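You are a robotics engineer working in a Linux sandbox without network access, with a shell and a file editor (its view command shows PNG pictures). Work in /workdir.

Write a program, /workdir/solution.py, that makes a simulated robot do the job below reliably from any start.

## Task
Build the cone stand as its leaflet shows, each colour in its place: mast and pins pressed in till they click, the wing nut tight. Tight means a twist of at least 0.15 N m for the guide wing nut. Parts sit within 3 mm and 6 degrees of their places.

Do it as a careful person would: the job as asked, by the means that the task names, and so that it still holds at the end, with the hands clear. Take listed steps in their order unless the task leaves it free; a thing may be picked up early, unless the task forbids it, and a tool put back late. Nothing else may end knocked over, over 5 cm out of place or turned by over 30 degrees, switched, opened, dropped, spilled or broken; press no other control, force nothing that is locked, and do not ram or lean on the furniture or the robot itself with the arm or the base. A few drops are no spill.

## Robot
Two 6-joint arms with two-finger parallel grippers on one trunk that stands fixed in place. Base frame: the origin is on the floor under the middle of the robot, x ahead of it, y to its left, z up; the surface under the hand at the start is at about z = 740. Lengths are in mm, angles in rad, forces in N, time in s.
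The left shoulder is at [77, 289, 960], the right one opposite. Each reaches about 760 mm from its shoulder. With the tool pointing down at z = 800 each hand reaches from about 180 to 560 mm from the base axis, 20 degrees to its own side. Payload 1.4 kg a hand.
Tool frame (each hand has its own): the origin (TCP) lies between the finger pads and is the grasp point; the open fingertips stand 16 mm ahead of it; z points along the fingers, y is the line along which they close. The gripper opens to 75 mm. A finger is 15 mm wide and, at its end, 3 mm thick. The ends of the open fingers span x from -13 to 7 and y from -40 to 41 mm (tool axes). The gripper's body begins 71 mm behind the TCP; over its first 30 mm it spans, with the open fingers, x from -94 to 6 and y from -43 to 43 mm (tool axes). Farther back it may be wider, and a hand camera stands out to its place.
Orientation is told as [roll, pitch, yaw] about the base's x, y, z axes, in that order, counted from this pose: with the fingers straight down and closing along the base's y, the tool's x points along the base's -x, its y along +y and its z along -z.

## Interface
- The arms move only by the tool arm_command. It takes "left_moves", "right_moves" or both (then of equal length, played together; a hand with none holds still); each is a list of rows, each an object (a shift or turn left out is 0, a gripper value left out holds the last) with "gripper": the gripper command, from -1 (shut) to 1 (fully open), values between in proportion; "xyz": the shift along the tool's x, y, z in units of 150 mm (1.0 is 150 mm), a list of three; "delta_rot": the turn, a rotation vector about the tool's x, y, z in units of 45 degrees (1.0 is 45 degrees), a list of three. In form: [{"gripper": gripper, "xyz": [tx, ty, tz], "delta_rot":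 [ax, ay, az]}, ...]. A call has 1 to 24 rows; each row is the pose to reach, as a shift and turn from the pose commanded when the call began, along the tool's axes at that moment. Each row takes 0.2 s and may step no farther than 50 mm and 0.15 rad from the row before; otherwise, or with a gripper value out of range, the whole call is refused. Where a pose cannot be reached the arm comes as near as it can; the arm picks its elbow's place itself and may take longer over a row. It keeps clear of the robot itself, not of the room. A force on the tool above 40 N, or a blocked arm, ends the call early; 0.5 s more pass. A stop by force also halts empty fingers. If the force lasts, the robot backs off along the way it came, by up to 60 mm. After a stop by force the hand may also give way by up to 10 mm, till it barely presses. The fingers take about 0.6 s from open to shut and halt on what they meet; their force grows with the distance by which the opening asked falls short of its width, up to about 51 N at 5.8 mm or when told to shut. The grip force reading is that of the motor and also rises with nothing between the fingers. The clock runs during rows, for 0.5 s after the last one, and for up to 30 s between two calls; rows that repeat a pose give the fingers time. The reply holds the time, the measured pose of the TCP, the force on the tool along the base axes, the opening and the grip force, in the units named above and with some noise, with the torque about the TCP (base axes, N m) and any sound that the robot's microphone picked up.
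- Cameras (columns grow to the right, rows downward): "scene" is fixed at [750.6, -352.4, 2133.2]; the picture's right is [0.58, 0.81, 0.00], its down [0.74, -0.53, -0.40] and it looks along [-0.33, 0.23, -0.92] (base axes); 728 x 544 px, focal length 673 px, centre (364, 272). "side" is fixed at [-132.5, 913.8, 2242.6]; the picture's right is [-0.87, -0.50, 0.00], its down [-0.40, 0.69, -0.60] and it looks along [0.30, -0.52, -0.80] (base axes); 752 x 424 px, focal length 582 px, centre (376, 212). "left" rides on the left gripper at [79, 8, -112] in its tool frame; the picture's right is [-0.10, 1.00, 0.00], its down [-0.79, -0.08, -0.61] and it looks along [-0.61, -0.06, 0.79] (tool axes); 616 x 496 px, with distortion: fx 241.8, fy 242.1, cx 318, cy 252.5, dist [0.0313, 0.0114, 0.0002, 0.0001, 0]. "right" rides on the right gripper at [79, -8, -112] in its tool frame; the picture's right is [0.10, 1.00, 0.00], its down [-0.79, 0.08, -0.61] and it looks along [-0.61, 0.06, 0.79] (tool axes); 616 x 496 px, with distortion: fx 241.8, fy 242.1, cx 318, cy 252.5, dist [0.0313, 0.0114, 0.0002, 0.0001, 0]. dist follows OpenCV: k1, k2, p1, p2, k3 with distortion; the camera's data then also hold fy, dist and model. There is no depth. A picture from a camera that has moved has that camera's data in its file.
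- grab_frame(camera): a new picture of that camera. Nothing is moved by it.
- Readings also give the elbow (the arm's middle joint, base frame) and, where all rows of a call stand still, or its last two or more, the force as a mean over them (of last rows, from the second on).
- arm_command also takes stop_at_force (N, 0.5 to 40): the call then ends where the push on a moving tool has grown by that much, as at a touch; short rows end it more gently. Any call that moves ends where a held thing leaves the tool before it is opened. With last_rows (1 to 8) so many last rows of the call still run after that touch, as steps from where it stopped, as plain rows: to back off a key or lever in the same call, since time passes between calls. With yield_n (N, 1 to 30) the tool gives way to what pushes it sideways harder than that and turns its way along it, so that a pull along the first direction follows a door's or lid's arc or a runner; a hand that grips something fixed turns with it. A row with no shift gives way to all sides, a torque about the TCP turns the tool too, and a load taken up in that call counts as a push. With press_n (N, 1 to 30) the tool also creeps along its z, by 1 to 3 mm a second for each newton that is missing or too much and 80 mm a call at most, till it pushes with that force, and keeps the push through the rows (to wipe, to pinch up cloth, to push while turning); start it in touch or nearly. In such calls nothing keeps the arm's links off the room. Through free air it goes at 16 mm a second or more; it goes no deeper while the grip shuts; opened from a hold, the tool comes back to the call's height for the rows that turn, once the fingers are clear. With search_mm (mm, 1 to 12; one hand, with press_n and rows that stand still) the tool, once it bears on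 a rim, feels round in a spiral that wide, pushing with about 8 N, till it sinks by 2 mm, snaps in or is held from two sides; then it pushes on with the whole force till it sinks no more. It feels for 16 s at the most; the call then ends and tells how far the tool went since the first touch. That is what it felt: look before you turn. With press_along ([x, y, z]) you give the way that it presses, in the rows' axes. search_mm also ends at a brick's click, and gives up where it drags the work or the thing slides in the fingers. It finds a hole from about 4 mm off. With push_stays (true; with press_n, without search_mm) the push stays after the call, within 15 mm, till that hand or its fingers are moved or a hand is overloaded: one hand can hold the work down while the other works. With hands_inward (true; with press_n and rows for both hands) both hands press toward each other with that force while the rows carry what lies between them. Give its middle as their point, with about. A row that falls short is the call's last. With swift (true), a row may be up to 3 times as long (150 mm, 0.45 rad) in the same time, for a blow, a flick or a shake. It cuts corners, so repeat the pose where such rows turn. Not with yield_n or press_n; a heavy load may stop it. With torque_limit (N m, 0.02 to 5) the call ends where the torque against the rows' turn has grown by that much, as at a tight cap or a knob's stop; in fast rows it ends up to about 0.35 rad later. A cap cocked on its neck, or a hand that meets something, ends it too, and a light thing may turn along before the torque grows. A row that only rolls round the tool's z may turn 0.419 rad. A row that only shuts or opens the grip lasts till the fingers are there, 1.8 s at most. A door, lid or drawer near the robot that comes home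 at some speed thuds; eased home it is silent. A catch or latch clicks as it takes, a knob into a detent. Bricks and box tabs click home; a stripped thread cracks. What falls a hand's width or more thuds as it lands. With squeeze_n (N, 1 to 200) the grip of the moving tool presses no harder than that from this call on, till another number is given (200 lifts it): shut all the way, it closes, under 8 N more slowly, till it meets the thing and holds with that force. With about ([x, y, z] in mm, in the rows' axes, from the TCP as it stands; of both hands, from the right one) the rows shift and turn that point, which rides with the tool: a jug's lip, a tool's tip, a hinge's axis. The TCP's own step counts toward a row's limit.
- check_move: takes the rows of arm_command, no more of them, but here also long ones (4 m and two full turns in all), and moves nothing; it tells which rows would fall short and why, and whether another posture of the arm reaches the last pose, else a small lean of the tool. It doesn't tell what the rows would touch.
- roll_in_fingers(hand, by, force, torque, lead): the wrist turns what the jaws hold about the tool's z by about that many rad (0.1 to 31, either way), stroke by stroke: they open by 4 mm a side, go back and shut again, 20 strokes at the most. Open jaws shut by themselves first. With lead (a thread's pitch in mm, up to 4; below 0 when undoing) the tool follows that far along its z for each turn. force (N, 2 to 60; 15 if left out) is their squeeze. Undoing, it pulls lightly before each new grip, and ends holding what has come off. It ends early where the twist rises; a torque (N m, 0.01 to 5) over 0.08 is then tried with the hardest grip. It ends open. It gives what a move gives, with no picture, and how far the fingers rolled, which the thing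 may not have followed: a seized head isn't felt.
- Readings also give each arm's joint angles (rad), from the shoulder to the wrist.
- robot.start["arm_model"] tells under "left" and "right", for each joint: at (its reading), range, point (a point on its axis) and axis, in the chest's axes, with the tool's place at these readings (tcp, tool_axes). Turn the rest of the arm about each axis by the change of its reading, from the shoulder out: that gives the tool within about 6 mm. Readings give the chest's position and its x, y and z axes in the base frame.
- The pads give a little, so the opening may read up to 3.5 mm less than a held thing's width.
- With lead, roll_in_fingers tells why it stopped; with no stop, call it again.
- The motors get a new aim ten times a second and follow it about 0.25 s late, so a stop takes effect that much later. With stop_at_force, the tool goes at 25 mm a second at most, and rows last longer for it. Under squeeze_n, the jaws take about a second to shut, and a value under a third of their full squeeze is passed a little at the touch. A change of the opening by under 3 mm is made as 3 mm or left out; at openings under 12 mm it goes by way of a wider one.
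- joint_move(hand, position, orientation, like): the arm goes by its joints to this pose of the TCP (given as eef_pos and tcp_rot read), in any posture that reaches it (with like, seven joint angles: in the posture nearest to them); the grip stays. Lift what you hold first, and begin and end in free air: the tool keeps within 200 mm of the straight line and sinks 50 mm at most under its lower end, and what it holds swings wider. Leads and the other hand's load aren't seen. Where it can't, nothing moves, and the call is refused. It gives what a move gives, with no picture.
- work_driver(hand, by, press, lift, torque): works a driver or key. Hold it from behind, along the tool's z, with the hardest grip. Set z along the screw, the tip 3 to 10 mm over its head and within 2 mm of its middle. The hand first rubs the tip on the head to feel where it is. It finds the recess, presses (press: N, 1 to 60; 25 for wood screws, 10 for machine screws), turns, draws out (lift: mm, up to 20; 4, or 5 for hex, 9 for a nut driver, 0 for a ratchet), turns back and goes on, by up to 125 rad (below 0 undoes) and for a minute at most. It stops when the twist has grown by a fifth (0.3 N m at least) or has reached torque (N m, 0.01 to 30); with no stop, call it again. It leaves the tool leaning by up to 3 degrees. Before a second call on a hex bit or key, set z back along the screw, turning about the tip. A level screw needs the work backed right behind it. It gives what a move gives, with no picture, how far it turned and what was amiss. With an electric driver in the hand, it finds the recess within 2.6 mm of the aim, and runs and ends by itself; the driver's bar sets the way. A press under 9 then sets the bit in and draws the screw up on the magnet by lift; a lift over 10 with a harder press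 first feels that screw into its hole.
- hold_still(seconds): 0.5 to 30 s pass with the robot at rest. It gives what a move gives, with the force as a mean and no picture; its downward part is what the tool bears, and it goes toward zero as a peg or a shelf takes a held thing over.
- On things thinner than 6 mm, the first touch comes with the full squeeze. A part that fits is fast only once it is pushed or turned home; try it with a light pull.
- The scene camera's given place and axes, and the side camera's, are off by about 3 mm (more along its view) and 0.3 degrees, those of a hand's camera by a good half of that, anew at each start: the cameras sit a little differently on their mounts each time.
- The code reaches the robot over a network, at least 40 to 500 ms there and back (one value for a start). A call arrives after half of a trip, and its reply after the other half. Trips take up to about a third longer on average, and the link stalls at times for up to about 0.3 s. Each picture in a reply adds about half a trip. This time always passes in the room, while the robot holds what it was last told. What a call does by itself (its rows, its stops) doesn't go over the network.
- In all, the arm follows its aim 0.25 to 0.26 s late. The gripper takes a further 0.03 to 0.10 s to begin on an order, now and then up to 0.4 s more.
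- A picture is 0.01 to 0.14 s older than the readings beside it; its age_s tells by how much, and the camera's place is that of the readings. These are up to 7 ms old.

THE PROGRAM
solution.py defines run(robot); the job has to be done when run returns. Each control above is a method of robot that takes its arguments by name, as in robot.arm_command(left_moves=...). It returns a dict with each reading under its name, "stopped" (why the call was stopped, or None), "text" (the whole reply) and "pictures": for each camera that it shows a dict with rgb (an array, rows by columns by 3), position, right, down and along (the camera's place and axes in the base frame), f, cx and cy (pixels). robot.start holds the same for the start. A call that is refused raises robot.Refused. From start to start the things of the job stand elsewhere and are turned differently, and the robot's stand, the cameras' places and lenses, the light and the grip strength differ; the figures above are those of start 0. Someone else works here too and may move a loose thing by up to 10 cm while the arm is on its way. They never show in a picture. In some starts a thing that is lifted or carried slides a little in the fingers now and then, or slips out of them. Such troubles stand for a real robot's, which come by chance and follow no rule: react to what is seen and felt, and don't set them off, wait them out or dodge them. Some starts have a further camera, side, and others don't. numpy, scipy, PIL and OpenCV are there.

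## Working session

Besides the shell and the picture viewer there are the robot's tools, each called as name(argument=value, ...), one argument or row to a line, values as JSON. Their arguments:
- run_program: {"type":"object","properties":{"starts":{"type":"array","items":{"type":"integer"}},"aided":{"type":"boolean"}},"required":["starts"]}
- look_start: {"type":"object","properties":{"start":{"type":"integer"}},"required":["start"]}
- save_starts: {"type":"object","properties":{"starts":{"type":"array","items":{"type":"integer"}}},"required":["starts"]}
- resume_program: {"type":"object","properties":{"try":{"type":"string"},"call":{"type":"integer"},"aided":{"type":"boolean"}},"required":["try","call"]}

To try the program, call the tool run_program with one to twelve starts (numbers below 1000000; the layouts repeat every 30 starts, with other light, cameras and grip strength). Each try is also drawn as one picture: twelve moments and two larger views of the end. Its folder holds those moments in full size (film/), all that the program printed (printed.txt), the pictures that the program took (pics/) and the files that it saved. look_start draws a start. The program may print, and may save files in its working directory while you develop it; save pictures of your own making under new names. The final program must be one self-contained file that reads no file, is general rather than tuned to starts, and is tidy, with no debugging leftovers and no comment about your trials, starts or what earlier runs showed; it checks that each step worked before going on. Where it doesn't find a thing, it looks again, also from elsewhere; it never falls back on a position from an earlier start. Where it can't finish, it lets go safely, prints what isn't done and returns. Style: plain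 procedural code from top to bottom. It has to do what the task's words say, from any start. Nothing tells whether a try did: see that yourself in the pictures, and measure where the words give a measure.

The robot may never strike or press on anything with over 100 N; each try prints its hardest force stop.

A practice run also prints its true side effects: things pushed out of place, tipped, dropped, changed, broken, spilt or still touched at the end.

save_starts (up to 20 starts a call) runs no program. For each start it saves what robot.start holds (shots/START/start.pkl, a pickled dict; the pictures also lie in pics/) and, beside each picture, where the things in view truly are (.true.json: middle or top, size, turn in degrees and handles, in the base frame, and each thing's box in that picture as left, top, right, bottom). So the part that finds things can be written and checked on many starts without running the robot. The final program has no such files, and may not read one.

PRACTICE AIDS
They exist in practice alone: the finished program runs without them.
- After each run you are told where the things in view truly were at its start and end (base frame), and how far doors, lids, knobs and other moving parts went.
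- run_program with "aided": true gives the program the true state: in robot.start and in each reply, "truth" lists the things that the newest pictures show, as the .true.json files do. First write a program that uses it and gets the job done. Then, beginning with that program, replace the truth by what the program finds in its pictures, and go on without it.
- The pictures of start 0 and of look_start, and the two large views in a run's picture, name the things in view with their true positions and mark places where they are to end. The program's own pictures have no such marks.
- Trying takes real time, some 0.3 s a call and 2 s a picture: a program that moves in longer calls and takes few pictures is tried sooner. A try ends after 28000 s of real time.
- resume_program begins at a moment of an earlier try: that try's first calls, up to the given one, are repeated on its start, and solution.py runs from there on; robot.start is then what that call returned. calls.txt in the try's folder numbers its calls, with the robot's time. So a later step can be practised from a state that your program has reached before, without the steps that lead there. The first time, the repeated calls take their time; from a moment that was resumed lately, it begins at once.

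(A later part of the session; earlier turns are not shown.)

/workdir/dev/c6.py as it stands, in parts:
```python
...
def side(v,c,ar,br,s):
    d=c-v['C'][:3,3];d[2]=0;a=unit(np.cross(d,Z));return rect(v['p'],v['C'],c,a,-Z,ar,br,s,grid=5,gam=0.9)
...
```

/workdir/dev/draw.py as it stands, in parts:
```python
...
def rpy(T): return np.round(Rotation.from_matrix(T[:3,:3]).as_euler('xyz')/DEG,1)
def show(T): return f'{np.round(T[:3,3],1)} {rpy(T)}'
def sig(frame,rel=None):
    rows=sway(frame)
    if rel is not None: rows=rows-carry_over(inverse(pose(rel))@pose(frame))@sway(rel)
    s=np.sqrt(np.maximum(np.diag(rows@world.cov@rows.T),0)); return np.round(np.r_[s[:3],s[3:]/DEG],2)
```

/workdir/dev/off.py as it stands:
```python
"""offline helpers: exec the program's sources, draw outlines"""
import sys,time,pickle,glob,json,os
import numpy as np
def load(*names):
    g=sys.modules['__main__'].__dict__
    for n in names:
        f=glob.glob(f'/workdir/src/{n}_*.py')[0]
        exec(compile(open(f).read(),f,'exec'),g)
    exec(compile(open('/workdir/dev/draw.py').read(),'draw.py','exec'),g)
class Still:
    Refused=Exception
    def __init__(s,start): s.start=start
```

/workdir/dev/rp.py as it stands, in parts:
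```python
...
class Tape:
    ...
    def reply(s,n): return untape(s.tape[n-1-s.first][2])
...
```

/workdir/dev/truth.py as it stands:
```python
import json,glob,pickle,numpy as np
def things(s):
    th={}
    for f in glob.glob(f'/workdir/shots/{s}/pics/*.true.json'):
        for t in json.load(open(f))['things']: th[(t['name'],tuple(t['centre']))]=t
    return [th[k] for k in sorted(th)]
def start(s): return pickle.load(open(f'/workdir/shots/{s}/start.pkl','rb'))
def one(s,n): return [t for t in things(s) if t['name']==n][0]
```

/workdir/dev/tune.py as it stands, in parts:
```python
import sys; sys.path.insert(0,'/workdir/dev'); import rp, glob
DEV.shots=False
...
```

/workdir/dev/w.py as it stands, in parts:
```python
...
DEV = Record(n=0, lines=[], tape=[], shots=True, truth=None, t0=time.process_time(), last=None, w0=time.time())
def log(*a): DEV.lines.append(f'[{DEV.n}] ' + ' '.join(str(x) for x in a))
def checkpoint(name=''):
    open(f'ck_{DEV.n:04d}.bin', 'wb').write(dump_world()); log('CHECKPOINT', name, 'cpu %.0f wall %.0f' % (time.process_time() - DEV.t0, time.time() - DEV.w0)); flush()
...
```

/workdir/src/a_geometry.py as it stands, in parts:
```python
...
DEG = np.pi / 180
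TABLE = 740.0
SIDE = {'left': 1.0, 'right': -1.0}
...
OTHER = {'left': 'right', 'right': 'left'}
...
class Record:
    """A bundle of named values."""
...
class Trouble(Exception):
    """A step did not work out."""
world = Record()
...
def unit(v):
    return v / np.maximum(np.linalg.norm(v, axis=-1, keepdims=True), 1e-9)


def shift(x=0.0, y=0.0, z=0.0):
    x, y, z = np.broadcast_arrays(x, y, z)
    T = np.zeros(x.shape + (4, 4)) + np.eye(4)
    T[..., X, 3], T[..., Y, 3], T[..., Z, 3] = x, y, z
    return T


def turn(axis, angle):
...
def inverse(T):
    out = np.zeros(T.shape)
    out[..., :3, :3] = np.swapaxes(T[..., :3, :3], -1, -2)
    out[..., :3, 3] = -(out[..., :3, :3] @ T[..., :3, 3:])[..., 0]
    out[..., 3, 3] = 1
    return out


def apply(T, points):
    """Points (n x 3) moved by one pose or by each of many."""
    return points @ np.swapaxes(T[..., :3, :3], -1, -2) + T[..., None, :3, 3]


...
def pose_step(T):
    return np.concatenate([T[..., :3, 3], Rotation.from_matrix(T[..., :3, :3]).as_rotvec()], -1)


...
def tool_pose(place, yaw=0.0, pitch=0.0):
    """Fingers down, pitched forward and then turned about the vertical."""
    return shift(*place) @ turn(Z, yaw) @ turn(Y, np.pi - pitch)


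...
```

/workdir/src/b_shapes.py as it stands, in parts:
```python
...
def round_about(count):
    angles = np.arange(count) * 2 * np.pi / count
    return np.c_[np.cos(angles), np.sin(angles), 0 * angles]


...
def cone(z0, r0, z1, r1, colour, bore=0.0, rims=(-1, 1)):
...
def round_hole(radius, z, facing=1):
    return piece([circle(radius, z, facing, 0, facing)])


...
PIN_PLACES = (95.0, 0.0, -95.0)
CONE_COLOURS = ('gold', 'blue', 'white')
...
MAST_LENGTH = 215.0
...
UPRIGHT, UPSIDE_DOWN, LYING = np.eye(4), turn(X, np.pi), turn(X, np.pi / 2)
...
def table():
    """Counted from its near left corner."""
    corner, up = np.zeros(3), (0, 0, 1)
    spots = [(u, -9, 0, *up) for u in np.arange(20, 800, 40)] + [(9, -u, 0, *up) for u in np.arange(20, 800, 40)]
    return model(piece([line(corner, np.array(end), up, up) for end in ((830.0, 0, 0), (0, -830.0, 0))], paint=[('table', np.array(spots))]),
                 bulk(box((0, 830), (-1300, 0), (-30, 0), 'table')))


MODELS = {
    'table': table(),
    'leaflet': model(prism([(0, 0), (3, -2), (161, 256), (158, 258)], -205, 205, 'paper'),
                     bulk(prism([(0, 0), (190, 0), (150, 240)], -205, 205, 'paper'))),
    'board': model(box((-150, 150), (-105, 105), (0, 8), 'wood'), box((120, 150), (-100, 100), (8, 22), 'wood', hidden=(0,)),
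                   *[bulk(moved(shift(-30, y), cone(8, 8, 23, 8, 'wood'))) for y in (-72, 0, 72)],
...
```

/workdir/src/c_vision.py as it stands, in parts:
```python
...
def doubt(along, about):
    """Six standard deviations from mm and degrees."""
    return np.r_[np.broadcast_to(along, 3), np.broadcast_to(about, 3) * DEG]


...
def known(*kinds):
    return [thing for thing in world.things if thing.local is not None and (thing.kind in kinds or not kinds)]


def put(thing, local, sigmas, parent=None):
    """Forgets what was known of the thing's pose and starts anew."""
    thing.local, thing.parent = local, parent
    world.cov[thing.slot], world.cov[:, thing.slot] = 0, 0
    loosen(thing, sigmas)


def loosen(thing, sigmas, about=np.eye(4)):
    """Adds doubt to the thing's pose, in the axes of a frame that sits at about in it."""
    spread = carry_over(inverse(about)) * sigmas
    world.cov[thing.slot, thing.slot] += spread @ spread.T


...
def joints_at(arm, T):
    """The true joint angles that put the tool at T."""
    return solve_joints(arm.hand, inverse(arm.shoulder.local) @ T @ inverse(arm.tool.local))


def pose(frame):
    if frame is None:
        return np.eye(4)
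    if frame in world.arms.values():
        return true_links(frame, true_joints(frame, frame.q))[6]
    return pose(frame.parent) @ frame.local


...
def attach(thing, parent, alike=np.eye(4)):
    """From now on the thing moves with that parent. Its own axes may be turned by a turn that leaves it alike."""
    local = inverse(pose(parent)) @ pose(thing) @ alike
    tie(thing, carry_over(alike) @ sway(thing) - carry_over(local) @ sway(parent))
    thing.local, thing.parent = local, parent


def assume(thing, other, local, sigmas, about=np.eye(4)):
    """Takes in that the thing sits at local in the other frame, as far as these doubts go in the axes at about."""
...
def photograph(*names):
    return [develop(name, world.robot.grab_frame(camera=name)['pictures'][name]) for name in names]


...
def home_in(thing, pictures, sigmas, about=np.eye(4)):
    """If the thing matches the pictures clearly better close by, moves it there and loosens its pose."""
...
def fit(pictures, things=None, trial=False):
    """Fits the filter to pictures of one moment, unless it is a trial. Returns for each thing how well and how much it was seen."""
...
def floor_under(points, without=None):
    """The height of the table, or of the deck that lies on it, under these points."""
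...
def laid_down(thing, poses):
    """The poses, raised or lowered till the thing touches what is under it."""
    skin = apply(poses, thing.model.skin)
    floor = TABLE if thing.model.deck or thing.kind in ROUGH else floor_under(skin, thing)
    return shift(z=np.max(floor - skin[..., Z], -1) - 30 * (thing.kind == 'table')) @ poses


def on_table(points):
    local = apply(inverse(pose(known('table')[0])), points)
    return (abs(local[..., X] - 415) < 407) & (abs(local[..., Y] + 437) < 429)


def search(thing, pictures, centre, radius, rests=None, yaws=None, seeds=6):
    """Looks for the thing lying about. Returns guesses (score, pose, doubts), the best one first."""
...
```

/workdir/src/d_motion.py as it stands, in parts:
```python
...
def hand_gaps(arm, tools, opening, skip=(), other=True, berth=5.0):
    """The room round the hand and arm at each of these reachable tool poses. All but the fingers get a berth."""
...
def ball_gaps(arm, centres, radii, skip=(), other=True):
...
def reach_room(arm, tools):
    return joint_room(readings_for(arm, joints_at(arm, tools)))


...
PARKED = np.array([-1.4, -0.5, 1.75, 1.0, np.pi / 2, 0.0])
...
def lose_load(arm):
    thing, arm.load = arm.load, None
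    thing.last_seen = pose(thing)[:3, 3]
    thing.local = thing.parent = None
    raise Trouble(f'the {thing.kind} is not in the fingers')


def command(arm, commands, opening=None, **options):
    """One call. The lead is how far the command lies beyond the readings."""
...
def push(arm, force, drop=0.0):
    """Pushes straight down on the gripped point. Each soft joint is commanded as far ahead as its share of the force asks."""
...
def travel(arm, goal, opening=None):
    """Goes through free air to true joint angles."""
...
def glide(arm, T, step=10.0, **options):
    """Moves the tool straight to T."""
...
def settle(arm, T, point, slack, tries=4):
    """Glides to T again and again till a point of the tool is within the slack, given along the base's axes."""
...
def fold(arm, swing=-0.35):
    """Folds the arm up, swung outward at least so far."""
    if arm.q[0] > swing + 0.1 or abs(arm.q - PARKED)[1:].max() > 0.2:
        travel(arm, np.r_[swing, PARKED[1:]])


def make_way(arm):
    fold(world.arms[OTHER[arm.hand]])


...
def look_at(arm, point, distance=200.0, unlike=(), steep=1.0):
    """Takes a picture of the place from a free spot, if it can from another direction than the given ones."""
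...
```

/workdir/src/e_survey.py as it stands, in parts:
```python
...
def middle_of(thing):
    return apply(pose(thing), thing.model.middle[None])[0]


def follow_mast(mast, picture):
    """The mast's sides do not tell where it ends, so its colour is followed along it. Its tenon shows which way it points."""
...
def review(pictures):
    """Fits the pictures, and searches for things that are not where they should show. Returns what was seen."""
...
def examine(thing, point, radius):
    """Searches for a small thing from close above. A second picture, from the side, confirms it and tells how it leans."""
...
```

```bash
cd /workdir; cp -r src /tmp/src_bak_0800; cat > src/f_grasp.py <<'E'


# ---------------------------------------------------------------- ways to hold the parts

def grips(points, pitches, ahead, width, spare, yaws=(0,), best=20, cost=0.0):
    """Grips on points of the part that lie so far ahead of the TCP. Rows of (tool pose, ahead, width, opening, cost)."""
    return [(tool_pose(point, yaw * DEG, pitch * DEG) @ shift(-0.1 * ahead, 0, -ahead), ahead, width, width + 2 * spare,
             cost + abs(pitch - best) / 100 + 0.03 * i)
            for i, point in enumerate(points) for yaw in yaws for pitch in pitches]


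def spins(count):
    return turn(Z, np.arange(count) * 2 * np.pi / count)


def handling(holds, alike, squeeze, lift, entry, leeway=2.0, picks=None):
    """Alike are the turns that leave the part the same, picks those by which a grip may be turned to pick it up.
    Lift frees the part from its peg, and entry is how far it slides into its place."""
    poses, aheads, widths, openings, costs = map(np.array, zip(*holds))
    return Record(poses=poses, aheads=aheads, widths=widths, openings=openings, costs=costs, alike=alike, squeeze=squeeze, lift=lift,
                  entry=entry, leeway=leeway, picks=alike if picks is None else picks)


STEEP = range(-30, 66, 5)
FLIPPED = shift(z=14) @ UPSIDE_DOWN
SPOOL = handling(grips([(0, 0, 92)], range(-30, 96, 5), 2, 47, 12), spins(24), 20, 15, 70)
HANDLING = {
    'mast': handling(grips([(0, 0, z) for z in (85, 100, 115, 135, 150)], range(55, 96, 5), 7, 10, 9, best=60), spins(4), 200, 25, 35,
                     picks=np.vstack([spins(4) @ turn(Z, roll * DEG) for roll in (0, -8, 8, -16, 16)])),
    'collar': handling(grips([(0, 0, 9)], range(0, 101, 5), 10, 26, 8, best=45), spins(4), 12, 15, 45,
                       picks=np.vstack([spins(4), FLIPPED @ spins(4)])),
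    'pin': handling(grips([(0, 0, 42), (0, 0, 60)], range(-30, 91, 5), 3, 5.8, 10), spins(24), 200, 25, 12),
    'dish': handling(grips([(0, 0, 12.5)], STEEP, 11, 17.4, 9), spins(24), 30, 15, 78),
    'pad': handling(grips([(0, 0, 5.5)], STEEP, 12, 55.4, 6), spins(24), 8, 15, 75, leeway=1.2),
    'holder': handling(grips([(0, 0, 38)], range(-30, 121, 5), 5, 36.6, 10), spins(24), 25, 15, 62),
    'gold': SPOOL, 'blue': SPOOL, 'white': SPOOL,
    'guide': handling(grips([(0, 0, 8)], STEEP, 9, 20, 8, yaws=(0, 180)), spins(1), 200, 25, 22),
    'washer': handling(grips([(0, 0, 2)], STEEP, 11, 18, 7), spins(24), 15, 15, 9, leeway=1.0),
    'nut': handling([grip for spare, cost in ((6, 0), (3.5, 0.5))
                     for grip in grips([(0, 0, 12)], range(-90, 161, 10), 9, 34.7, spare, (90,), 30, cost)], spins(2), 30, 15, 8),
}
REACH_IN = 40.0
LET_GO = 8.0


def make_seat(kind, parent, local):
    """A place for a part, with the turns that will do there and the moves for which the hand needs room."""
    how = HANDLING[kind]
    return Record(kind=kind, parent=parent, local=local, turns=dict.fromkeys(SIDE, how.alike),
                  moves=shift(z=np.array([how.entry / 2, how.entry + 13])))


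def seat_pose(seat):
    return pose(seat.parent) @ seat.local


def floor_lift(thing, T, tools, openings):
    """How far the tool must be raised for the fingertips to stay on the floor on which the thing lies at T."""
    underside = apply(T, thing.model.skin)[:, Z].min()
    lying = underside < floor_under(apply(T, thing.model.middle[None]), *known('rack'))[0] + 3
    tips = apply(tools, np.array([(-3, 0, 16), (6, 0, 16)]))[..., Z].min(-1) - abs(tools[..., Z, Y]) * (openings / 2 + 3.4)
    return lying * np.clip(underside + 0.8 - tips, 0, 10)


def holds_at(arm, thing, T, turns, moves, poses, openings, caution=1.0):
    """For each of these grips, the cost of holding the thing at T, turned in the best of these ways, and of moving it on."""
    if not len(turns):
        return Record(costs=np.full(len(poses), np.inf), turns=poses)
    kept = thing.local, thing.parent
    thing.local, thing.parent = T, None
    openings = np.tile(openings, len(turns))
    tools = (T @ turns[:, None] @ poses).reshape(-1, 4, 4)
    tools = shift(z=floor_lift(thing, T, tools, openings)) @ tools
    way = np.stack([tools @ shift(z=-back) for back in (0, REACH_IN / 2, REACH_IN)]
                   + [shift(*T[:3, 3]) @ move @ shift(*-T[:3, 3]) @ tools for move in moves])
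    room, slopes = reach_room(arm, way).min(0), abs(tools[:, Z, Y])
    gaps = np.where((room > 0.01 + 0.03 * caution) & (slopes < 0.55), 40.0, -10.0)
    for i, tried in enumerate(way):
        for opening in np.unique(openings):
            left = (gaps > 2 * caution - 2) & (openings == opening)
            if left.any():
                gaps[left] = np.minimum(gaps[left], hand_gaps(arm, tried[left], opening, (thing,) * (i > 2), False, 4 + 4 * caution))
    thing.local, thing.parent = kept
    costs = 0.04 / (abs(room) + 0.03) + 1.5 / (np.maximum(gaps, 0) + 2) + 0.2 * abs(joints_at(arm, tools)[:, 5]) + 2 * slopes
    costs = np.where(gaps > 2 * caution - 2, costs + world.variety * world.random.random(len(costs)), np.inf).reshape(len(turns), -1)
    return Record(costs=costs.min(0), turns=turns[costs.argmin(0)])


def pick_holds(thing, T):
    how = HANDLING[thing.kind]
    return {hand: holds_at(arm, thing, T, how.picks, [shift(z=how.lift)], how.poses, how.openings) for hand, arm in world.arms.items()}


def seat_holds(thing, seat):
    how = HANDLING[thing.kind]
    return {hand: holds_at(arm, thing, seat_pose(seat), seat.turns[hand], seat.moves, how.poses, how.widths + LET_GO)
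            for hand, arm in world.arms.items()}


def present_hold(arm, T, turns, moves, caution):
    """The cost of bringing the load to T as it truly sits in the fingers, and the turn that suits best, or None."""
    holds = holds_at(arm, arm.load, T, turns, moves, inverse(arm.load.local)[None], [arm.width + LET_GO], caution)
    return Record(cost=holds.costs[0], turn=holds.turns[0]) if np.isfinite(holds.costs[0]) else None


def best_hold(thing, here, there):
    """The cheapest hand and grip that will do at both places, or None."""
    choices = [(here[hand].costs + there[hand].costs + HANDLING[thing.kind].costs, hand) for hand in SIDE]
    costs, hand = min(choices, key=lambda choice: choice[0].min())
    i = costs.argmin()
    if np.isfinite(costs[i]):
        return Record(cost=costs[i], thing=thing, arm=world.arms[hand], grip=i, pick=here[hand].turns[i])
    return None


def free_spots(thing):
    """Spots on the table where the thing could be put down, those with the most room for a hand first."""
    reach = min(thing.model.radius, 45)
    x, y = np.meshgrid(np.arange(230, 620, 15), np.arange(-480, 481, 15))
    spots = np.c_[x.ravel(), y.ravel(), np.full(x.size, TABLE + 6)]
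    around = spots + (1.5 * reach + 10) * round_about(8)[:, None]
    floors = floor_under(around)
    spots[:, Z] = floors[0] + 6
    spots = spots[on_table(around).all(0) & (np.ptp(floors, axis=0) == 0) & (floors[0] < TABLE + 10)]
    others = [other for other in known() if other.kind != 'table' and other is not thing]
    skins = np.vstack([apply(pose(other), other.model.skin) for other in others])
    low, high = (cKDTree(skins[skins[:, Z] > TABLE + z]).query(spots + (0, 0, 1.5 * z))[0] for z in (10, 60))
    handy = 2 * np.minimum(low - reach, 45) + 0.5 * np.minimum(high, 200) - 0.2 * abs(np.hypot(spots[:, X] - 60, abs(spots[:, Y]) - 300) - 320)
    chosen = []
    for spot in spots[np.argsort(-handy)]:
        if len(chosen) < 12 and all(np.linalg.norm(spot - other) > 70 for other in chosen):
            chosen.append(spot)
    return chosen


def resting_poses(thing, spot):
    """The ways to lay the thing on that spot. Each comes with the poses in which it may come to rest."""
    shape = thing.model
    for rests in shape.layings:
        for yaw in np.arange(0, 360 // (shape.repeats or 360) if rests[0] is UPRIGHT else 360, 30) * DEG:
            poses = [laid_down(thing, shift(*spot) @ turn(Z, yaw) @ rest @ shift(*-shape.middle)) for rest in rests]
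            skin = apply(poses[0], shape.skin)
            if ball_gaps(None, skin[None], 0.0, (thing, *known('table', 'board')), other=False)[0] > 12 and on_table(skin).all():
                yield poses


def plan_stop(thing, first_leg, there):
    """A place on the table from which the thing can be taken to its seat, in one leg or else in two.
    first_leg tells the hold by which it gets to a place. Returns that hold and the place."""
    stops, plans = [], []
    for count, spot in enumerate(free_spots(thing)):
        for poses in resting_poses(thing, spot):
            holds = [pick_holds(thing, T) for T in poses]
            first, lasts = first_leg(poses[0], holds[0]), [best_hold(thing, here, there) for here in holds]
            last = sum(last.cost if last else 20 for last in lasts) / len(lasts)
            stops.append(Record(pose=poses[0], holds=holds[0], first=first, last=last))
            if first and lasts[0]:
                plans.append((first.cost + last, first, poses[0]))
        if plans and count >= 2 and min(plan[0] for plan in plans) < 10:
            break
    if not plans:
        plans = [(stop.first.cost + onward.last, stop.first, stop.pose) for stop in stops if stop.first
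                 for onward in stops if onward.last < 20 and best_hold(thing, stop.holds, onward.holds)]
    if not plans:
        raise Trouble(f'no way to take the {thing.kind} to its place')
    return min(plans, key=lambda plan: plan[0])[1:]


def plan_pick(things, there):
    """The hold that takes one of the things to the seat or, if none does that, to a place from which one does."""
    heres = [pick_holds(thing, pose(thing)) for thing in things]
    direct = [hold for hold in (best_hold(thing, here, there) for thing, here in zip(things, heres)) if hold]
    if direct:
        return min(direct, key=lambda hold: hold.cost)
    thing, here = min(zip(things, heres), key=lambda pair: min(holds.costs.min() for holds in pair[1].values()))
    return plan_stop(thing, lambda T, holds: best_hold(thing, here, holds), there)[0]
E
cat > /tmp/ed.py <<'E'
import sys; sys.path.insert(0,'/workdir/dev'); from sub import sub
sub('b','''def model(*parts, rests=(np.eye(4),), repeats=1, deck=None):
    """Rests are the ways it can lie; it looks the same so many times in a turn (0: always); things may lie on its deck."""''',
'''def model(*parts, rests=(UPRIGHT,), layings=None, repeats=1, deck=None):
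    """Rests are the ways it can lie, layings those in which it is put down, each with those into which it may tip.
    It looks the same so many times in a turn (0: always). Things may lie on its deck."""''',
'rests=rests, repeats=repeats, deck=deck)','rests=rests, repeats=repeats, deck=deck,\n                  layings=layings or [rests[:1]])',
'''UPRIGHT, UPSIDE_DOWN, LYING = np.eye(4), turn(X, np.pi), turn(X, np.pi / 2)
''','',
'''def model(*parts''','''UPRIGHT, UPSIDE_DOWN, LYING, TIPPED = np.eye(4), turn(X, np.pi), turn(X, np.pi / 2), turn(X, 115 * DEG)


def model(*parts''',
'''rests=(UPRIGHT, LYING), repeats=4),''','''rests=(UPRIGHT, LYING), layings=[[UPRIGHT], [LYING]], repeats=4),''',
'''    'holder': model(cone(0, 22.2, 50, 16, 'green', bore=3.4), round_hole(3.4, 50), round_hole(3.4, 0, -1),
''','''    'holder': model(cone(0, 22.5, 45.5, 17.5, 'green', bore=3.4, rims=(-1,)), cone(45.5, 17.5, 50, 14.1, 'green', bore=3.4, rims=(1,)),
                    round_hole(3.4, 50), round_hole(3.4, 0, -1),
''',
'''rests=(LYING, UPRIGHT, turn(X, 115 * DEG), UPSIDE_DOWN,''','''layings=[[UPRIGHT], [LYING, TIPPED]],
                 rests=(LYING, UPRIGHT, TIPPED, UPSIDE_DOWN,''')
sub('c','''random=np.random.default_rng(0))''','''random=np.random.default_rng(0), variety=0.0, clicks=0)''')
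sub('d','''    if 'out of reach' in reply['text']:''','''    world.clicks += 'snap' in reply['text'] or 'click' in reply['text']
    if 'out of reach' in reply['text']:''')
sub('e','''    above = look_at(arm, point, max(150, 2.2 * radius))''','''    near = max(135, 2 * thing.model.radius)
    above = look_at(arm, point, max(near + 15, 2.2 * radius))''',
'''middle_of(thing), 135, [above''','''middle_of(thing), near, [above''',
'''def survey():''','''def hunt(thing):
    """Finds a lost thing: first the likeliest spots in a picture from above are examined, then the whole table."""
    for arm in world.arms.values():
        fold(arm, PARKED[0])
    scene = photograph('scene')
    review(scene)
    middle = pose(world.base)[:3, 3]
    centre, radius = (middle + (0, -260, 0), (330, 260)) if thing.last_seen is None else (thing.last_seen, 160)
    spots = []
    for _, T, _ in search(thing, scene, centre, radius, rests=thing.model.rests[:2], seeds=25):
        spot = apply(T, thing.model.middle[None])[0]
        if len(spots) < 3 and all(np.linalg.norm(spot - other) > 60 for other in spots):
            spots.append(spot)
    sweep = np.array([(x, y, TABLE) for x in range(240, 700, 150) for y in range(-525, 530, 150)])
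    sweep = sweep[on_table(sweep)]
    sweep = sweep[np.argsort(np.linalg.norm(sweep - centre, axis=1))]
    for spot, radius in [(spot, 35) for spot in spots] + [(spot, 90) for spot in sweep]:
        if examine(thing, spot, radius):
            return
    raise Trouble(f'the {thing.kind} is nowhere to be seen')


def survey():''')
sub('c',"model=MODELS[kind], built=False)","model=MODELS[kind], built=False, last_seen=None)")
sub('d','''def lose_load(arm):
    thing, arm.load = arm.load, None
    thing.last_seen = pose(thing)[:3, 3]
    thing.local = thing.parent = None
    raise Trouble(f'the {thing.kind} is not in the fingers')
''','''def lose(thing, why):
    thing.last_seen = pose(thing)[:3, 3]
    thing.local = thing.parent = None
    for arm in world.arms.values():
        arm.load = None if arm.load is thing else arm.load
    raise Trouble(f'the {thing.kind} {why}')
''','''        lose_load(arm)''','''        lose(arm.load, 'has left the fingers')''')
E
python3 /tmp/ed.py
cat > src/g_job.py <<'E'


# ---------------------------------------------------------------- picking up

def set_grip(arm, opening, rows=1, **options):
    return command(arm, np.tile(arm.q + arm.lead, (rows, 1)), opening, **options)


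def grasp_pose(hold):
    """The tool's pose for this hold, and whether the fingertips are on the floor in it."""
    how, T = HANDLING[hold.thing.kind], pose(hold.thing)
    tool = T @ hold.pick @ how.poses[hold.grip]
    lift = floor_lift(hold.thing, T, tool, how.openings[hold.grip])
    return shift(z=lift) @ tool, lift > 1


def check_load(arm, picture=None):
    """Looks where the thing sits in the fingers, in which it may have slid, and at what lies round it."""
    thing, gripped = arm.load, inverse(arm.nominal)
    picture = picture or photograph(arm.hand)[0]
    loosen(thing, doubt((0.25, 0.1, 0.25), (0.1, 0.3, 0.2)), gripped)
    quality, amount = fit([picture], [thing], trial=True).get(thing, (1, 0))
    if quality < 0.6:
        home_in(thing, [picture], doubt((3, 0.3, 3), (1, 5, 2)), gripped)
    review([picture])
    log('in hand', show(thing.local @ gripped), sig(thing, arm.tool))


def pick_up(hold):
    thing, arm, how = hold.thing, hold.arm, HANDLING[hold.thing.kind]
    world.work = thing
    make_way(arm)
    arm.opening = opening = how.openings[hold.grip]
    planned, on_floor = grasp_pose(hold)
    travel(arm, joints_at(arm, planned @ shift(z=-REACH_IN)), opening)
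    for back in (14, 2):
        picture, = photograph(arm.hand)
        seen = review([picture])
        if thing.kind == 'mast':
            follow_mast(thing, picture)
        log('moved', show(inverse(planned) @ grasp_pose(hold)[0]), sig(thing, arm.tool))
        if thing not in seen:
            lose(thing, 'is not where it was')
        if np.linalg.norm(pose_step(inverse(planned) @ grasp_pose(hold)[0]) / doubt(8, 10)) > 1:
            raise Trouble(f'the {thing.kind} has moved')
        glide(arm, grasp_pose(hold)[0] @ shift(z=-back))
    settle(arm, grasp_pose(hold)[0], np.zeros(3), np.array([1.8, 1.8, how.leeway]))
    if on_floor:
        glide(arm, shift(z=-2) @ grasp_pose(hold)[0], 3, touching=True)
    arm.width, arm.nominal = how.widths[hold.grip], inverse(how.poses[hold.grip])
    arm.grip_point = np.array([0, 0, how.aheads[hold.grip]])
    log('off', show(inverse(grasp_pose(hold)[0]) @ pose(arm.tool)))
    set_grip(arm, 0, squeeze_n=how.squeeze)
    if not -4 < arm.opening - arm.width < 2.5:
        set_grip(arm, opening)
        glide(arm, planned @ shift(z=-REACH_IN), 7)
        lose(thing, 'was missed by the fingers')
    arm.load = thing
    attach(thing, arm.tool, hold.pick)
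    loosen(thing, doubt((0.4, 3, 0.4), (5, 0.5, 3)), inverse(arm.nominal))
    glide(arm, shift(z=how.lift) @ pose(arm.tool), 5)
    assume(thing, arm.tool, arm.nominal, doubt((50, 0.3, 50), (0.7, 90, 1)), inverse(arm.nominal))
    check_load(arm)


def let_go(arm, parent=None):
    """Eases off, opens the fingers and draws them back."""
    push(arm, 0)
    thing, arm.load = arm.load, None
    attach(thing, parent)
    set_grip(arm, arm.width + LET_GO)
    glide(arm, pose(arm.tool) @ shift(z=-REACH_IN), 7)
    return thing


def lay_down(arm, T):
    travel(arm, joints_at(arm, shift(z=20) @ T @ inverse(arm.load.local)))
    check_load(arm)
    for height in (6, -1):
        glide(arm, shift(z=height) @ T @ inverse(arm.load.local), 4, touching=height < 0)
    return let_go(arm)


def hold_for_laying(arm, T):
    return present_hold(arm, T, HANDLING[arm.load.kind].alike, [shift(z=25)], 0.5)


def take(seat):
    """Gets a part into a hand that can bring it to the seat, by way of the table if need be.
    Returns the arm and the seat, turned to suit the grip."""
    things = [thing for thing in world.things if thing.kind == seat.kind and not thing.built]
    for thing in things:
        if thing.local is None:
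            hunt(thing)
    there = seat_holds(things[0], seat)
    for _ in range(4):
        if not any(arm.load for arm in world.arms.values()):
            review(photograph('scene'))
            hold = plan_pick(things, there)
            log('PLAN', seat.kind, hold.arm.hand, hold.grip, '%.1f' % hold.cost, show(grasp_pose(hold)[0]))
            pick_up(hold)
        arm = next(arm for arm in world.arms.values() if arm.load)
        onward = present_hold(arm, seat_pose(seat), seat.turns[arm.hand], seat.moves, 0)
        if onward:
            return arm, Record(parent=seat.parent, local=seat.local @ onward.turn)
        hold, T = plan_stop(arm.load, lambda T, _: hold_for_laying(arm, T), there)
        log('STOP', show(T))
        thing = lay_down(arm, T @ hold.turn)
        thing.last_seen = middle_of(thing)
        if not examine(thing, thing.last_seen, 30):
            hunt(thing)
        log('lies', show(pose(thing)))
    raise Trouble(f'no good grip on the {seat.kind}')


# ---------------------------------------------------------------- putting in place

def tool_over(arm, seat, height, aside=(0, 0)):
    """The tool's pose that holds its load so high over the seat."""
    return seat_pose(seat) @ shift(*aside, height) @ inverse(arm.load.local)


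def tip_of(thing):
    return np.array([[0, 0, thing.model.skin[:, Z].min()]])


def offset_from(seat, thing):
    """Where the thing's lower end is, counted from where it belongs."""
    return (apply(inverse(seat_pose(seat)) @ pose(thing), tip_of(thing)) - tip_of(thing))[0]


def aim(arm, seat, height, aside=(0, 0), slack=0.8):
    settle(arm, tool_over(arm, seat, height, aside), apply(arm.load.local, tip_of(arm.load))[0], np.array([slack, slack, 2.5]))


def hover(arm, seat):
    """Brings the load over its seat, and down to just above where it enters."""
    height = HANDLING[arm.load.kind].entry
    make_way(arm)
    travel(arm, joints_at(arm, tool_over(arm, seat, height + 12)))
    for above, slack in ((8, 3.0), (4, 0.8)):
        check_load(arm)
        log('rel', show(inverse(seat_pose(seat)) @ pose(arm.load)), sig(arm.load, seat.parent))
        aim(arm, seat, height + above, slack=slack)
    checkpoint('above ' + arm.load.kind)


def watch(arm):
    """Has the other hand's camera look at the load's lower end from the side."""
    point = apply(pose(arm.load), tip_of(arm.load))[0]
    own = unit(pose(world.cameras[arm.hand])[:3, 3] - point)
    picture = look_at(world.arms[OTHER[arm.hand]], point, 150, [own], steep=0.4)
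    if picture:
        check_load(arm, picture)


def sink(arm, seat, aside, force):
    """Slides the load down as far as a light push takes it. Returns its height over the seat."""
    height = offset_from(seat, arm.load)[Z]
    drop = 10
    while height > -1:
        drop = min(height + 4, drop)
        glide(arm, tool_over(arm, seat, height - drop, aside), 4, touching=True)
        free = height - offset_from(seat, arm.load)[Z] > 0.6 * drop
        if not free:
            push(arm, force, 2)
        before, (*aside, height) = height, offset_from(seat, arm.load)
        drop = 15 if free and height > 25 else 10
        log('   sink', np.r_[aside, height], rpy(inverse(seat_pose(seat)) @ pose(arm.load)))
        if before - height < 2:
            break
    return height


ASIDE = np.vstack([[0, 0, 0], 1.4 * round_about(6), 2.8 * round_about(10)])[:, :2]


def lower(arm, seat, enough, force=3.0):
    """Lowers the load to its seat. Where it catches, it is lifted a little and tried again close by."""
    height = sink(arm, seat, (0, 0), force)
    for count, aside in enumerate(ASIDE):
        if height < enough:
            return
        glide(arm, shift(z=4) @ pose(arm.tool), 4)
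        if count == 0:
            watch(arm)
            log('rel', show(inverse(seat_pose(seat)) @ pose(arm.load)), sig(arm.load, seat.parent))
        aim(arm, seat, offset_from(seat, arm.load)[Z], aside, 0.6)
        height = sink(arm, seat, aside, force)
    draw_out(arm, seat)
    raise Trouble(f'the {arm.load.kind} does not go into its place')


def draw_out(arm, seat):
    glide(arm, shift(z=HANDLING[arm.load.kind].entry + 12 - offset_from(seat, arm.load)[Z]) @ pose(arm.tool), 5)


def confirm(arm, thing, seat):
    """Checks in a picture that the thing has come to rest in its seat. From then on it is a landmark."""
    put(thing, seat.local, doubt((0.6, 0.6, 3), 1.5), seat.parent)
    picture, = photograph(arm.hand)
    home_in(thing, [picture], doubt((0.6, 0.6, 4), 1.5))
    quality, amount = fit([picture]).get(thing, (0, 0))
    log('CONFIRM', thing.kind, '%.2f/%.0f' % (quality, amount), show(inverse(seat_pose(seat)) @ pose(thing)), sig(thing, seat.parent))
    thing.built = True
    checkpoint(thing.kind)


# ---------------------------------------------------------------- the steps

def press_in(seat):
    """Mast and pins are pressed ever harder till the click is heard."""
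    arm, turned = take(seat)
    hover(arm, turned)
    clicks = world.clicks
    lower(arm, turned, 0.65 * HANDLING[seat.kind].entry)
    for force in (10, 16, 21, 25, 29, 33):
        if world.clicks > clicks or push(arm, force)['stopped']:
            break
    if world.clicks == clicks:
        push(arm, 0)
        draw_out(arm, turned)
        raise Trouble(f'the {seat.kind} does not click')
    confirm(arm, let_go(arm, seat.parent), seat)


def slip_on(seat):
    """Parts that only have to be slid down to their seat."""
    arm, turned = take(seat)
    hover(arm, turned)
    lower(arm, turned, max(5, 0.3 * HANDLING[seat.kind].entry))
    confirm(arm, let_go(arm, seat.parent), seat)


def slide_collar(seat):
    """The hand can only follow the collar down the mast if it leans well back. So it lets the collar turn in a light grip."""
    collar = next(thing for thing in world.things if thing.kind == 'collar')
    leaning = np.array([hold[0] for hold in grips([(0, 0, 9)], range(56, 80, 2), 10, 26, 0)])
    top = make_seat('collar', seat.parent, shift(z=COLLAR_SLIDE) @ seat.local)

    def way_down(arm, T, spin, stop):
        """The leaning grip with the most room from the top of the mast to so high over the seat, or None."""
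        costs = holds_at(arm, collar, T @ shift(z=stop), spin[None], shift(z=np.linspace(20, COLLAR_SLIDE - stop, 5)),
                         leaning, np.full(len(leaning), 26 + LET_GO), 0.5).costs
        return leaning[costs.argmin()] if np.isfinite(costs.min()) else None

    for stop in (0, 15, 30, 60):
        top.turns = {hand: np.array([spin for spin in spins(4) if way_down(arm, seat_pose(seat), spin, stop) is not None])
                     for hand, arm in world.arms.items()}
        if any(np.isfinite(holds.costs).any() for holds in seat_holds(collar, top).values()):
            break
    arm, turned = take(top)
    hover(arm, turned)
    lower(arm, turned, 8)
    low = Record(parent=seat.parent, local=shift(z=-COLLAR_SLIDE) @ turned.local)
    grip = way_down(arm, seat_pose(low), UPRIGHT, stop)
    if grip is None:
        draw_out(arm, turned)
        raise Trouble('no room to lead the collar down')
    log('stop', stop, 'grip', show(grip), 'had', show(inverse(collar.local)))
    set_grip(arm, 0, squeeze_n=4)
    pivot = shift(*arm.grip_point)
    lean = pose_step(collar.local @ grip)[4]
    glide(arm, pose(arm.tool) @ pivot @ turn(Y, lean) @ inverse(pivot), 5, touching=True)
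    collar.local, arm.nominal = pivot @ turn(Y, -lean) @ inverse(pivot) @ collar.local, inverse(grip)
    loosen(collar, doubt((1.5, 0, 1.5), (0, 3, 0)), grip)
    check_load(arm)
    log('rel', show(inverse(seat_pose(low)) @ pose(collar)))
    checkpoint('pivoted')
    lower(arm, Record(parent=low.parent, local=shift(z=stop) @ low.local), 25)
    confirm(arm, let_go(arm, seat.parent), seat)


COLLAR_SLIDE = 156.0


def do(step, kind, parent, x, y, z):
    """Carries out a step. After a mishap it is begun anew, with more and more variety in the choice of grips."""
    for attempt in range(6):
        world.variety = 0.4 * attempt
        try:
            return step(make_seat(kind, parent, shift(x, y, z)))
        except Trouble as trouble:
            print(f'{kind}: {trouble}')
            log('TROUBLE', trouble)
            checkpoint('trouble')
    raise Trouble(f'the {kind} is not in its place')


def build():
    base = world.base
    mast = next(thing for thing in world.things if thing.kind == 'mast')
    steps = ([(press_in, 'mast', base, 75, 0, 11), (slide_collar, 'collar', base, 75, 0, 45)]
             + [(step, kind, base, 0, y, z) for step, kind, z in ((press_in, 'pin', 20), (slip_on, 'dish', 28), (slip_on, 'pad', 33),
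                                                                 (slip_on, 'holder', 44)) for y in PIN_PLACES]
             + [(slip_on, colour, base, 0, y, 38) for colour, y in zip(CONE_COLOURS, PIN_PLACES)]
             + [(slip_on, 'guide', mast, 0, 0, MAST_LENGTH), (slip_on, 'washer', mast, 0, 0, MAST_LENGTH + 12)])
    return steps
E
cat > dev/plan.py <<'E'
import sys; sys.path.insert(0,'/workdir/dev'); import rp, time
DEV.shots=False
def upgrade():
    world.variety=0; world.clicks=0
    for t in world.things: t.last_seen=None
for path in sys.argv[1:]:
    t=ck(os.path.abspath(path) if False else path); upgrade(); print(path[-25:],show(pose(world.base)),[x.kind for x in world.things if x.local is None])
    for step,kind,parent,x,y,z in build():
        t0=time.time(); seat=make_seat(kind,parent,shift(x,y,z+(COLLAR_SLIDE if kind=='collar' else 0)))
        things=[x for x in known(kind) if not x.built]; there=seat_holds(things[0],seat)
        try:
            h=plan_pick(things,there); d=np.isfinite(there[h.arm.hand].costs[h.grip]); th=h.thing
            print(f'  {kind[:4]}:{h.arm.hand[0]}{h.grip}/{h.cost:.1f}{"" if d else "*"}({time.time()-t0:.0f}s)',end='')
        except Trouble as e: print('\n ',kind,e,[np.isfinite(v.costs).sum() for v in there.values()]); th=things[0]
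        put(th,shift(x,y,z),np.zeros(6),parent); th.built=True
    print()
E
export OMP_NUM_THREADS=1; (python3 dev/plan.py /workdir/runs/029_start{2,3,6,7}/ck_0019.bin > /tmp/p1.txt 2>&1 &); python3 dev/plan.py /workdir/runs/029_start{9,10,22,25}/ck_0019.bin; sleep 15; cat /tmp/p1.txt; ls runs/029_start{2,3,6,7,9,10,22,25}/ck_00[12]* | tr '\n' ' '
```

```text
Traceback (most recent call last):
  File "/workdir/dev/plan.py", line 7, in <module>
    t=ck(os.path.abspath(path) if False else path); upgrade(); print(path[-25:],show(pose(world.base)),[x.kind for x in world.things if x.local is None])
  File "<string>", line 20, in ck
FileNotFoundError: [Errno 2] No such file or directory: '/workdir/runs/029_start2/ck_0019.bin'
runs/029_start10/ck_0019.bin runs/029_start10/ck_0021.bin runs/029_start10/ck_0023.bin runs/029_start10/ck_0026.bin runs/029_start10/ck_0028.bin runs/029_start2/ck_0018.bin runs/029_start2/ck_0020.bin runs/029_start2/ck_0022.bin runs/029_start2/ck_0024.bin runs/029_start2/ck_0026.bin runs/029_start22/ck_0018.bin runs/029_start22/ck_0021.bin runs/029_start22/ck_0023.bin runs/029_start22/ck_0026.bin runs/029_start22/ck_0028.bin runs/029_start25/ck_0019.bin runs/029_start25/ck_0022.bin runs/029_start25/ck_0025.bin runs/029_start25/ck_0027.bin runs/029_start3/ck_0018.bin runs/029_start3/ck_0020.bin runs/029_start3/ck_0022.bin runs/029_start3/ck_0025.bin runs/029_start3/ck_0028.bin runs/029_start6/ck_0018.bin runs/029_start6/ck_0021.bin runs/029_start6/ck_0023.bin runs/029_start6/ck_0025.bin runs/029_start6/ck_0027.bin runs/029_start7/ck_0019.bin runs/029_start7/ck_0022.bin runs/029_start7/ck_0024.bin runs/029_start7/ck_0026.bin runs/029_start7/ck_0029.bin runs/029_start9/ck_0020.bin runs/029_start9/ck_0023.bin runs/029_start9/ck_0025.bin runs/029_start9/ck_0027.bin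 runs/029_start9/ck_0028.bin Traceback (most recent call last):
  File "/workdir/dev/plan.py", line 7, in <module>
    t=ck(os.path.abspath(path) if False else path); upgrade(); print(path[-25:],show(pose(world.base)),[x.kind for x in world.things if x.local is None])
  File "<string>", line 20, in ck
FileNotFoundError: [Errno 2] No such file or directory: '/workdir/runs/029_start9/ck_0019.bin'
```

```bash
cd /workdir; f(){ for s in $@; do ls /workdir/runs/029_start$s/ck_* | head -1; done; }; export OMP_NUM_THREADS=1; python3 dev/plan.py $(f 2 3 6 7) > /tmp/p1.txt 2>&1 & python3 dev/plan.py $(f 9 10 22 25); wait; cat /tmp/p1.txt
```

```text
ns/029_start9/ck_0020.bin [461.2  20.1 740. ] [ 0.  -0.1  0.7] ['nut']
  mast:l4/0.9(0s)  coll:r10/1.1(0s)  pin:r12/0.7(3s)  pin:r12/0.7(1s)  pin:r44/1.8(1s)  dish:l11/0.9(1s)  dish:l13/1.0(1s)  dish:r11/1.0(1s)  pad:l13/1.0(1s)  pad:r11/1.0(1s)  pad:r11/0.9(1s)  hold:r12/1.0(1s)  hold:r12/0.9(1s)  hold:r11/0.9(1s)  gold:l10/0.6(1s)  blue:l13/0.8(0s)  whit:r17/0.9(1s)  guid:l30/1.3*(1s)  wash:l16/1.1(0s)
s/029_start10/ck_0019.bin [ 504.3 -127.   740. ] [-0.1 -0.1 -1.1] ['nut']
  mast:r20/0.9(0s)  coll:r9/1.0(0s)  pin:r10/0.6(2s)  pin:r12/0.7(1s)  pin:r10/0.6(1s)  dish:r11/0.9(1s)  dish:r13/1.0(0s)  dish:r15/1.3(0s)  pad:r11/0.9(1s)  pad:r13/1.0(1s)  pad:r11/0.8(1s)  hold:r10/0.8(1s)  hold:r15/1.0(1s)  hold:r10/1.0(1s)  gold:r16/1.0(0s)  blue:l20/1.1(0s)  whit:r12/0.7(1s)  guid:r14/1.0(0s)  wash:r14/1.2(0s)
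s/029_start22/ck_0018.bin [557.2 -34.2 740. ] [-0.1 -0.1 -3. ] ['nut']
  mast:r22/1.0(0s)  coll:r8/1.2*(1s)  pin:r14/0.8(1s)  pin:r13/0.7(1s)  pin:r12/0.7(1s)  dish:l11/1.0(1s)  dish:l13/1.1(1s)  dish:l16/1.2(0s)  pad:r14/1.2(1s)  pad:r13/1.0(1s)  pad:r11/0.9(0s)  hold:r15/1.0(1s)  hold:r16/1.2(1s)  hold:r10/1.3(1s)  gold:l13/0.8(0s)  blue:l16/0.9(0s)  whit:r16/0.9(0s)  guid:r17/1.3(0s)  wash:r18/1.4(0s)
s/029_start25/ck_0019.bin [411.8  13.8 740. ] [-0.  -0.1  1.8] ['nut']
  mast:l3/1.2(0s)  coll:r8/1.5(0s)  pin:r10/0.6(1s)  pin:r12/0.6(1s)  pin:r23/2.9*(1s)  dish:l11/0.9(1s)  dish:r11/1.0(0s)  dish:l11/1.0(0s)  pad:l11/1.0(1s)  pad:r11/1.0(1s)  pad:r11/1.0(0s)  hold:r11/0.8(1s)  hold:r12/0.8(1s)  hold:r11/0.9(1s)  gold:l10/0.7(1s)  blue:l12/0.7(1s)  whit:l12/0.7(0s)  guid:r29/1.4*(1s)  wash:l14/1.1(0s)
ns/029_start2/ck_0018.bin [502.  -41.1 740. ] [-0.  -0.1  2.4] ['nut']
  mast:l3/0.9(0s)  coll:l8/1.3*(1s)  pin:r13/0.7(1s)  pin:r13/0.7(1s)  pin:r12/0.7(1s)  dish:l11/0.9(0s)  dish:r13/1.0(0s)
  dish no way to take the dish to its place [np.int64(5), np.int64(12)]
  pad:r13/1.0(1s)  pad:r13/1.0(1s)  pad:r11/0.8(0s)  hold:r13/1.0(1s)  hold:r15/1.1(0s)  hold:r10/1.0(0s)  gold:l16/1.0(0s)  blue:l15/0.9(0s)  whit:r17/0.9(0s)  guid:r16/1.2(0s)  wash:r16/1.3(0s)
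ns/029_start3/ck_0018.bin [398.8 -97.5 740.1] [-0.  -0.1 -3.1] ['nut']
  mast:l34/1.8(0s)
  collar no way to take the collar to its place [np.int64(10), np.int64(15)]
  pin:r10/0.5(2s)  pin:r12/0.6(1s)  pin:r10/0.6(1s)  dish:l11/0.9(1s)  dish:r13/1.0(1s)  dish:r11/0.9(0s)  pad:r11/0.9(1s)  pad:r11/1.1(1s)  pad:r11/1.0(1s)  hold:r10/0.7(1s)  hold:r7/0.9(1s)  hold:r6/1.4(1s)  gold:l10/0.6(1s)  blue:l14/0.9(1s)  whit:r13/0.7(1s)
  guide no way to take the guide to its place [np.int64(4), np.int64(10)]
  wash:r11/1.2(0s)
ns/029_start6/ck_0018.bin [543.1  85.2 740. ] [-0.  -0.3 -0.2] ['nut']
  mast:l29/1.2(0s)  coll:l11/1.2(0s)  pin:r17/1.0(1s)  pin:r15/0.9(1s)  pin:r14/0.8(1s)  dish:l11/0.9(1s)  dish:l13/1.0(0s)  dish:l13/1.1(0s)  pad:l11/1.0(1s)  pad:l14/1.2(1s)  pad:r13/1.0(0s)  hold:r17/1.3(1s)  hold:r17/1.3(0s)  hold:r14/1.3(0s)  gold:l11/0.7(0s)  blue:l14/0.8(0s)  whit:l14/0.8(0s)  guid:l16/1.1(0s)  wash:l16/1.1(0s)
ns/029_start7/ck_0019.bin [462.5 -43.4 740.1] [-0.2 -0.1  0.2] ['nut']
  mast:l5/1.0(0s)
  collar no way to take the collar to its place [np.int64(10), np.int64(12)]
  pin:r10/0.6(2s)  pin:r12/0.6(2s)  pin:r10/0.6(1s)  dish:l11/0.9(1s)  dish:r13/1.0(0s)  dish:l13/1.1(0s)  pad:r11/0.9(1s)  pad:r13/1.0(1s)  pad:r11/0.9(0s)  hold:r11/0.9(1s)  hold:r12/0.9(0s)  hold:r8/1.0(0s)  gold:l10/0.6(0s)  blue:l13/0.7(0s)  whit:r16/0.9(0s)  guid:r15/1.1(0s)  wash:l16/1.3(0s)
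```

```bash
cd /workdir; cat dev/mock.py; cat dev/s8.py; cat dev/all30.sh; ls /tmp/*.bin /tmp/w* 2>/dev/null | head -40
```

```text
"""world from the truth lists, for planning tests"""
import truth
def mock_world(s):
    st=truth.start(s); set_up(Still(st)); th=truth.things(s); rng=np.random.default_rng(s)
    def P(t,yaw=None,z=None): return shift(t['centre'][0],t['centre'][1],t['foot_top_z'][0] if z is None else z)@turn(Z,(t['yaw'] if yaw is None else yaw)*DEG)
    b=truth.one(s,'stand base'); B=P(b,b['yaw']+90)@shift(-30); world.base=add_thing('base',B)
    tab=add_thing('table',shift(B[0,3]-252,B[1,3]+max(420,max(t['centre'][1] for t in th)-B[1,3]+45),740)); add_thing('neighbours',np.eye(4),parent=tab)
    add_thing('leaflet',shift(B[0,3]+145,B[1,3],742))
    w=truth.one(s,'brass washer'); board=add_thing('board',P(w,w['yaw']+180,740)@shift(110)); stock_board(board)
    g=truth.one(s,'thread guide'); G=P(g,g['yaw']+90,752)@shift(36)
    R=P(g,(g['yaw']+180)%180-90,740)@shift(36-73)
    add_thing('rack',R); add_thing('guide',G); add_thing('mast',R@shift(-46,116,17)@turn(X,np.pi/2))
    cols=list(CONE_COLOURS); rng.shuffle(cols)
    for t in th:
        k={'cone dish':'dish','cone holder':'holder','mast collar':'collar'}.get(t['name']) or (cols.pop() if t['name']=='topstitch cone' else None)
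        if k: add_thing(k,P(t))
    nut=add_thing('nut')
    while nut.local is None:
        T=laid_down(nut,shift(*(B[:3,3]+(rng.uniform(-220,200),rng.uniform(-430,-170),0)))@turn(Z,rng.uniform(0,7))@LYING)
        if ball_gaps(None,apply(T,nut.model.skin)[None],0.,known('table','board'),False)[0]>20: nut.local=T
    for a in world.arms.values(): a.q=PARKED.copy()
from off import *
load('a','b','c','d','e','f'); exec(open('mock.py').read())
def desc(p,t,T):
    G=HANDLING[t.kind].poses[p.grip]
    f=lambda T:'%d/%d'%(np.degrees(np.arccos(-T[2,2]))*np.sign(-T[2,0]+1e-9),np.degrees(np.arctan2(-T[0,1],T[1,1])))
    return p.arm.hand[0]+'%.1f'%p.cost+('('+f(pose(t)@p.pick@G)+'>'+f(T@p.place@G)+')' if os.environ.get('V') else '')
for s in map(int,sys.argv[1:]):
    mock_world(s); B=pose(world.base); out=[]; t0=time.time()
    M=B@shift(75,0,10)
    steps=[('mast',M),('collar',M@shift(z=STUD_TOP-14))]+[(k,B@shift(0,y,z)) for k,z in(('pin',20),('dish',28),('pad',35),('holder',44)) for y in PIN_PLACES]+[(k,B@shift(0,y,38)) for k,y in zip(CONE_COLOURS,PIN_PLACES)]+[('guide',M@shift(z=215)),('washer',M@shift(z=227)),('nut',M@shift(z=234)@turn(Z,0))]
    for k,seat in steps:
        t=min([t for t in known(k) if not t.built],key=lambda t:np.linalg.norm(pose(t)[:3,3]-seat[:3,3])); txt=''
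        try:
            for leg in range(4):
                p,T=plan_carry(t,seat); txt+=desc(p,t,T); t.local=T
                if T is seat: break
        except Trouble as e: txt+='FAIL'
        t.local=seat if k!='collar' else B@shift(75,0,45); t.built=True; out.append(k[:3]+':'+txt)
    print(s,'%.0fs'%(time.time()-t0),' '.join(o for o in out if os.environ.get('V') or len(o)>8 or 'F' in o or float(o[-3:])>2.2),flush=True)
(OMP_NUM_THREADS=1 python3 $1 $(seq 0 14) > /tmp/a.txt 2>&1 &  OMP_NUM_THREADS=1 python3 $1 $(seq 15 29) > /tmp/b.txt 2>&1; wait); cat /tmp/a.txt /tmp/b.txt > /tmp/ab.txt
/tmp/w11.pkl
/tmp/w12.pkl
/tmp/w19.pkl
/tmp/w24.pkl
/tmp/w29.pkl

/tmp/w:
0.pkl
1.pkl
10.pkl
11.pkl
12.pkl
13.pkl
14.pkl
15.pkl
16.pkl
17.pkl
18.pkl
19.pkl
2.pkl
20.pkl
21.pkl
22.pkl
23.pkl
24.pkl
26.pkl
27.pkl
28.pkl
29.pkl
3.pkl
4.pkl
5.pkl
6.pkl
7.pkl
8.pkl
9.pkl
```

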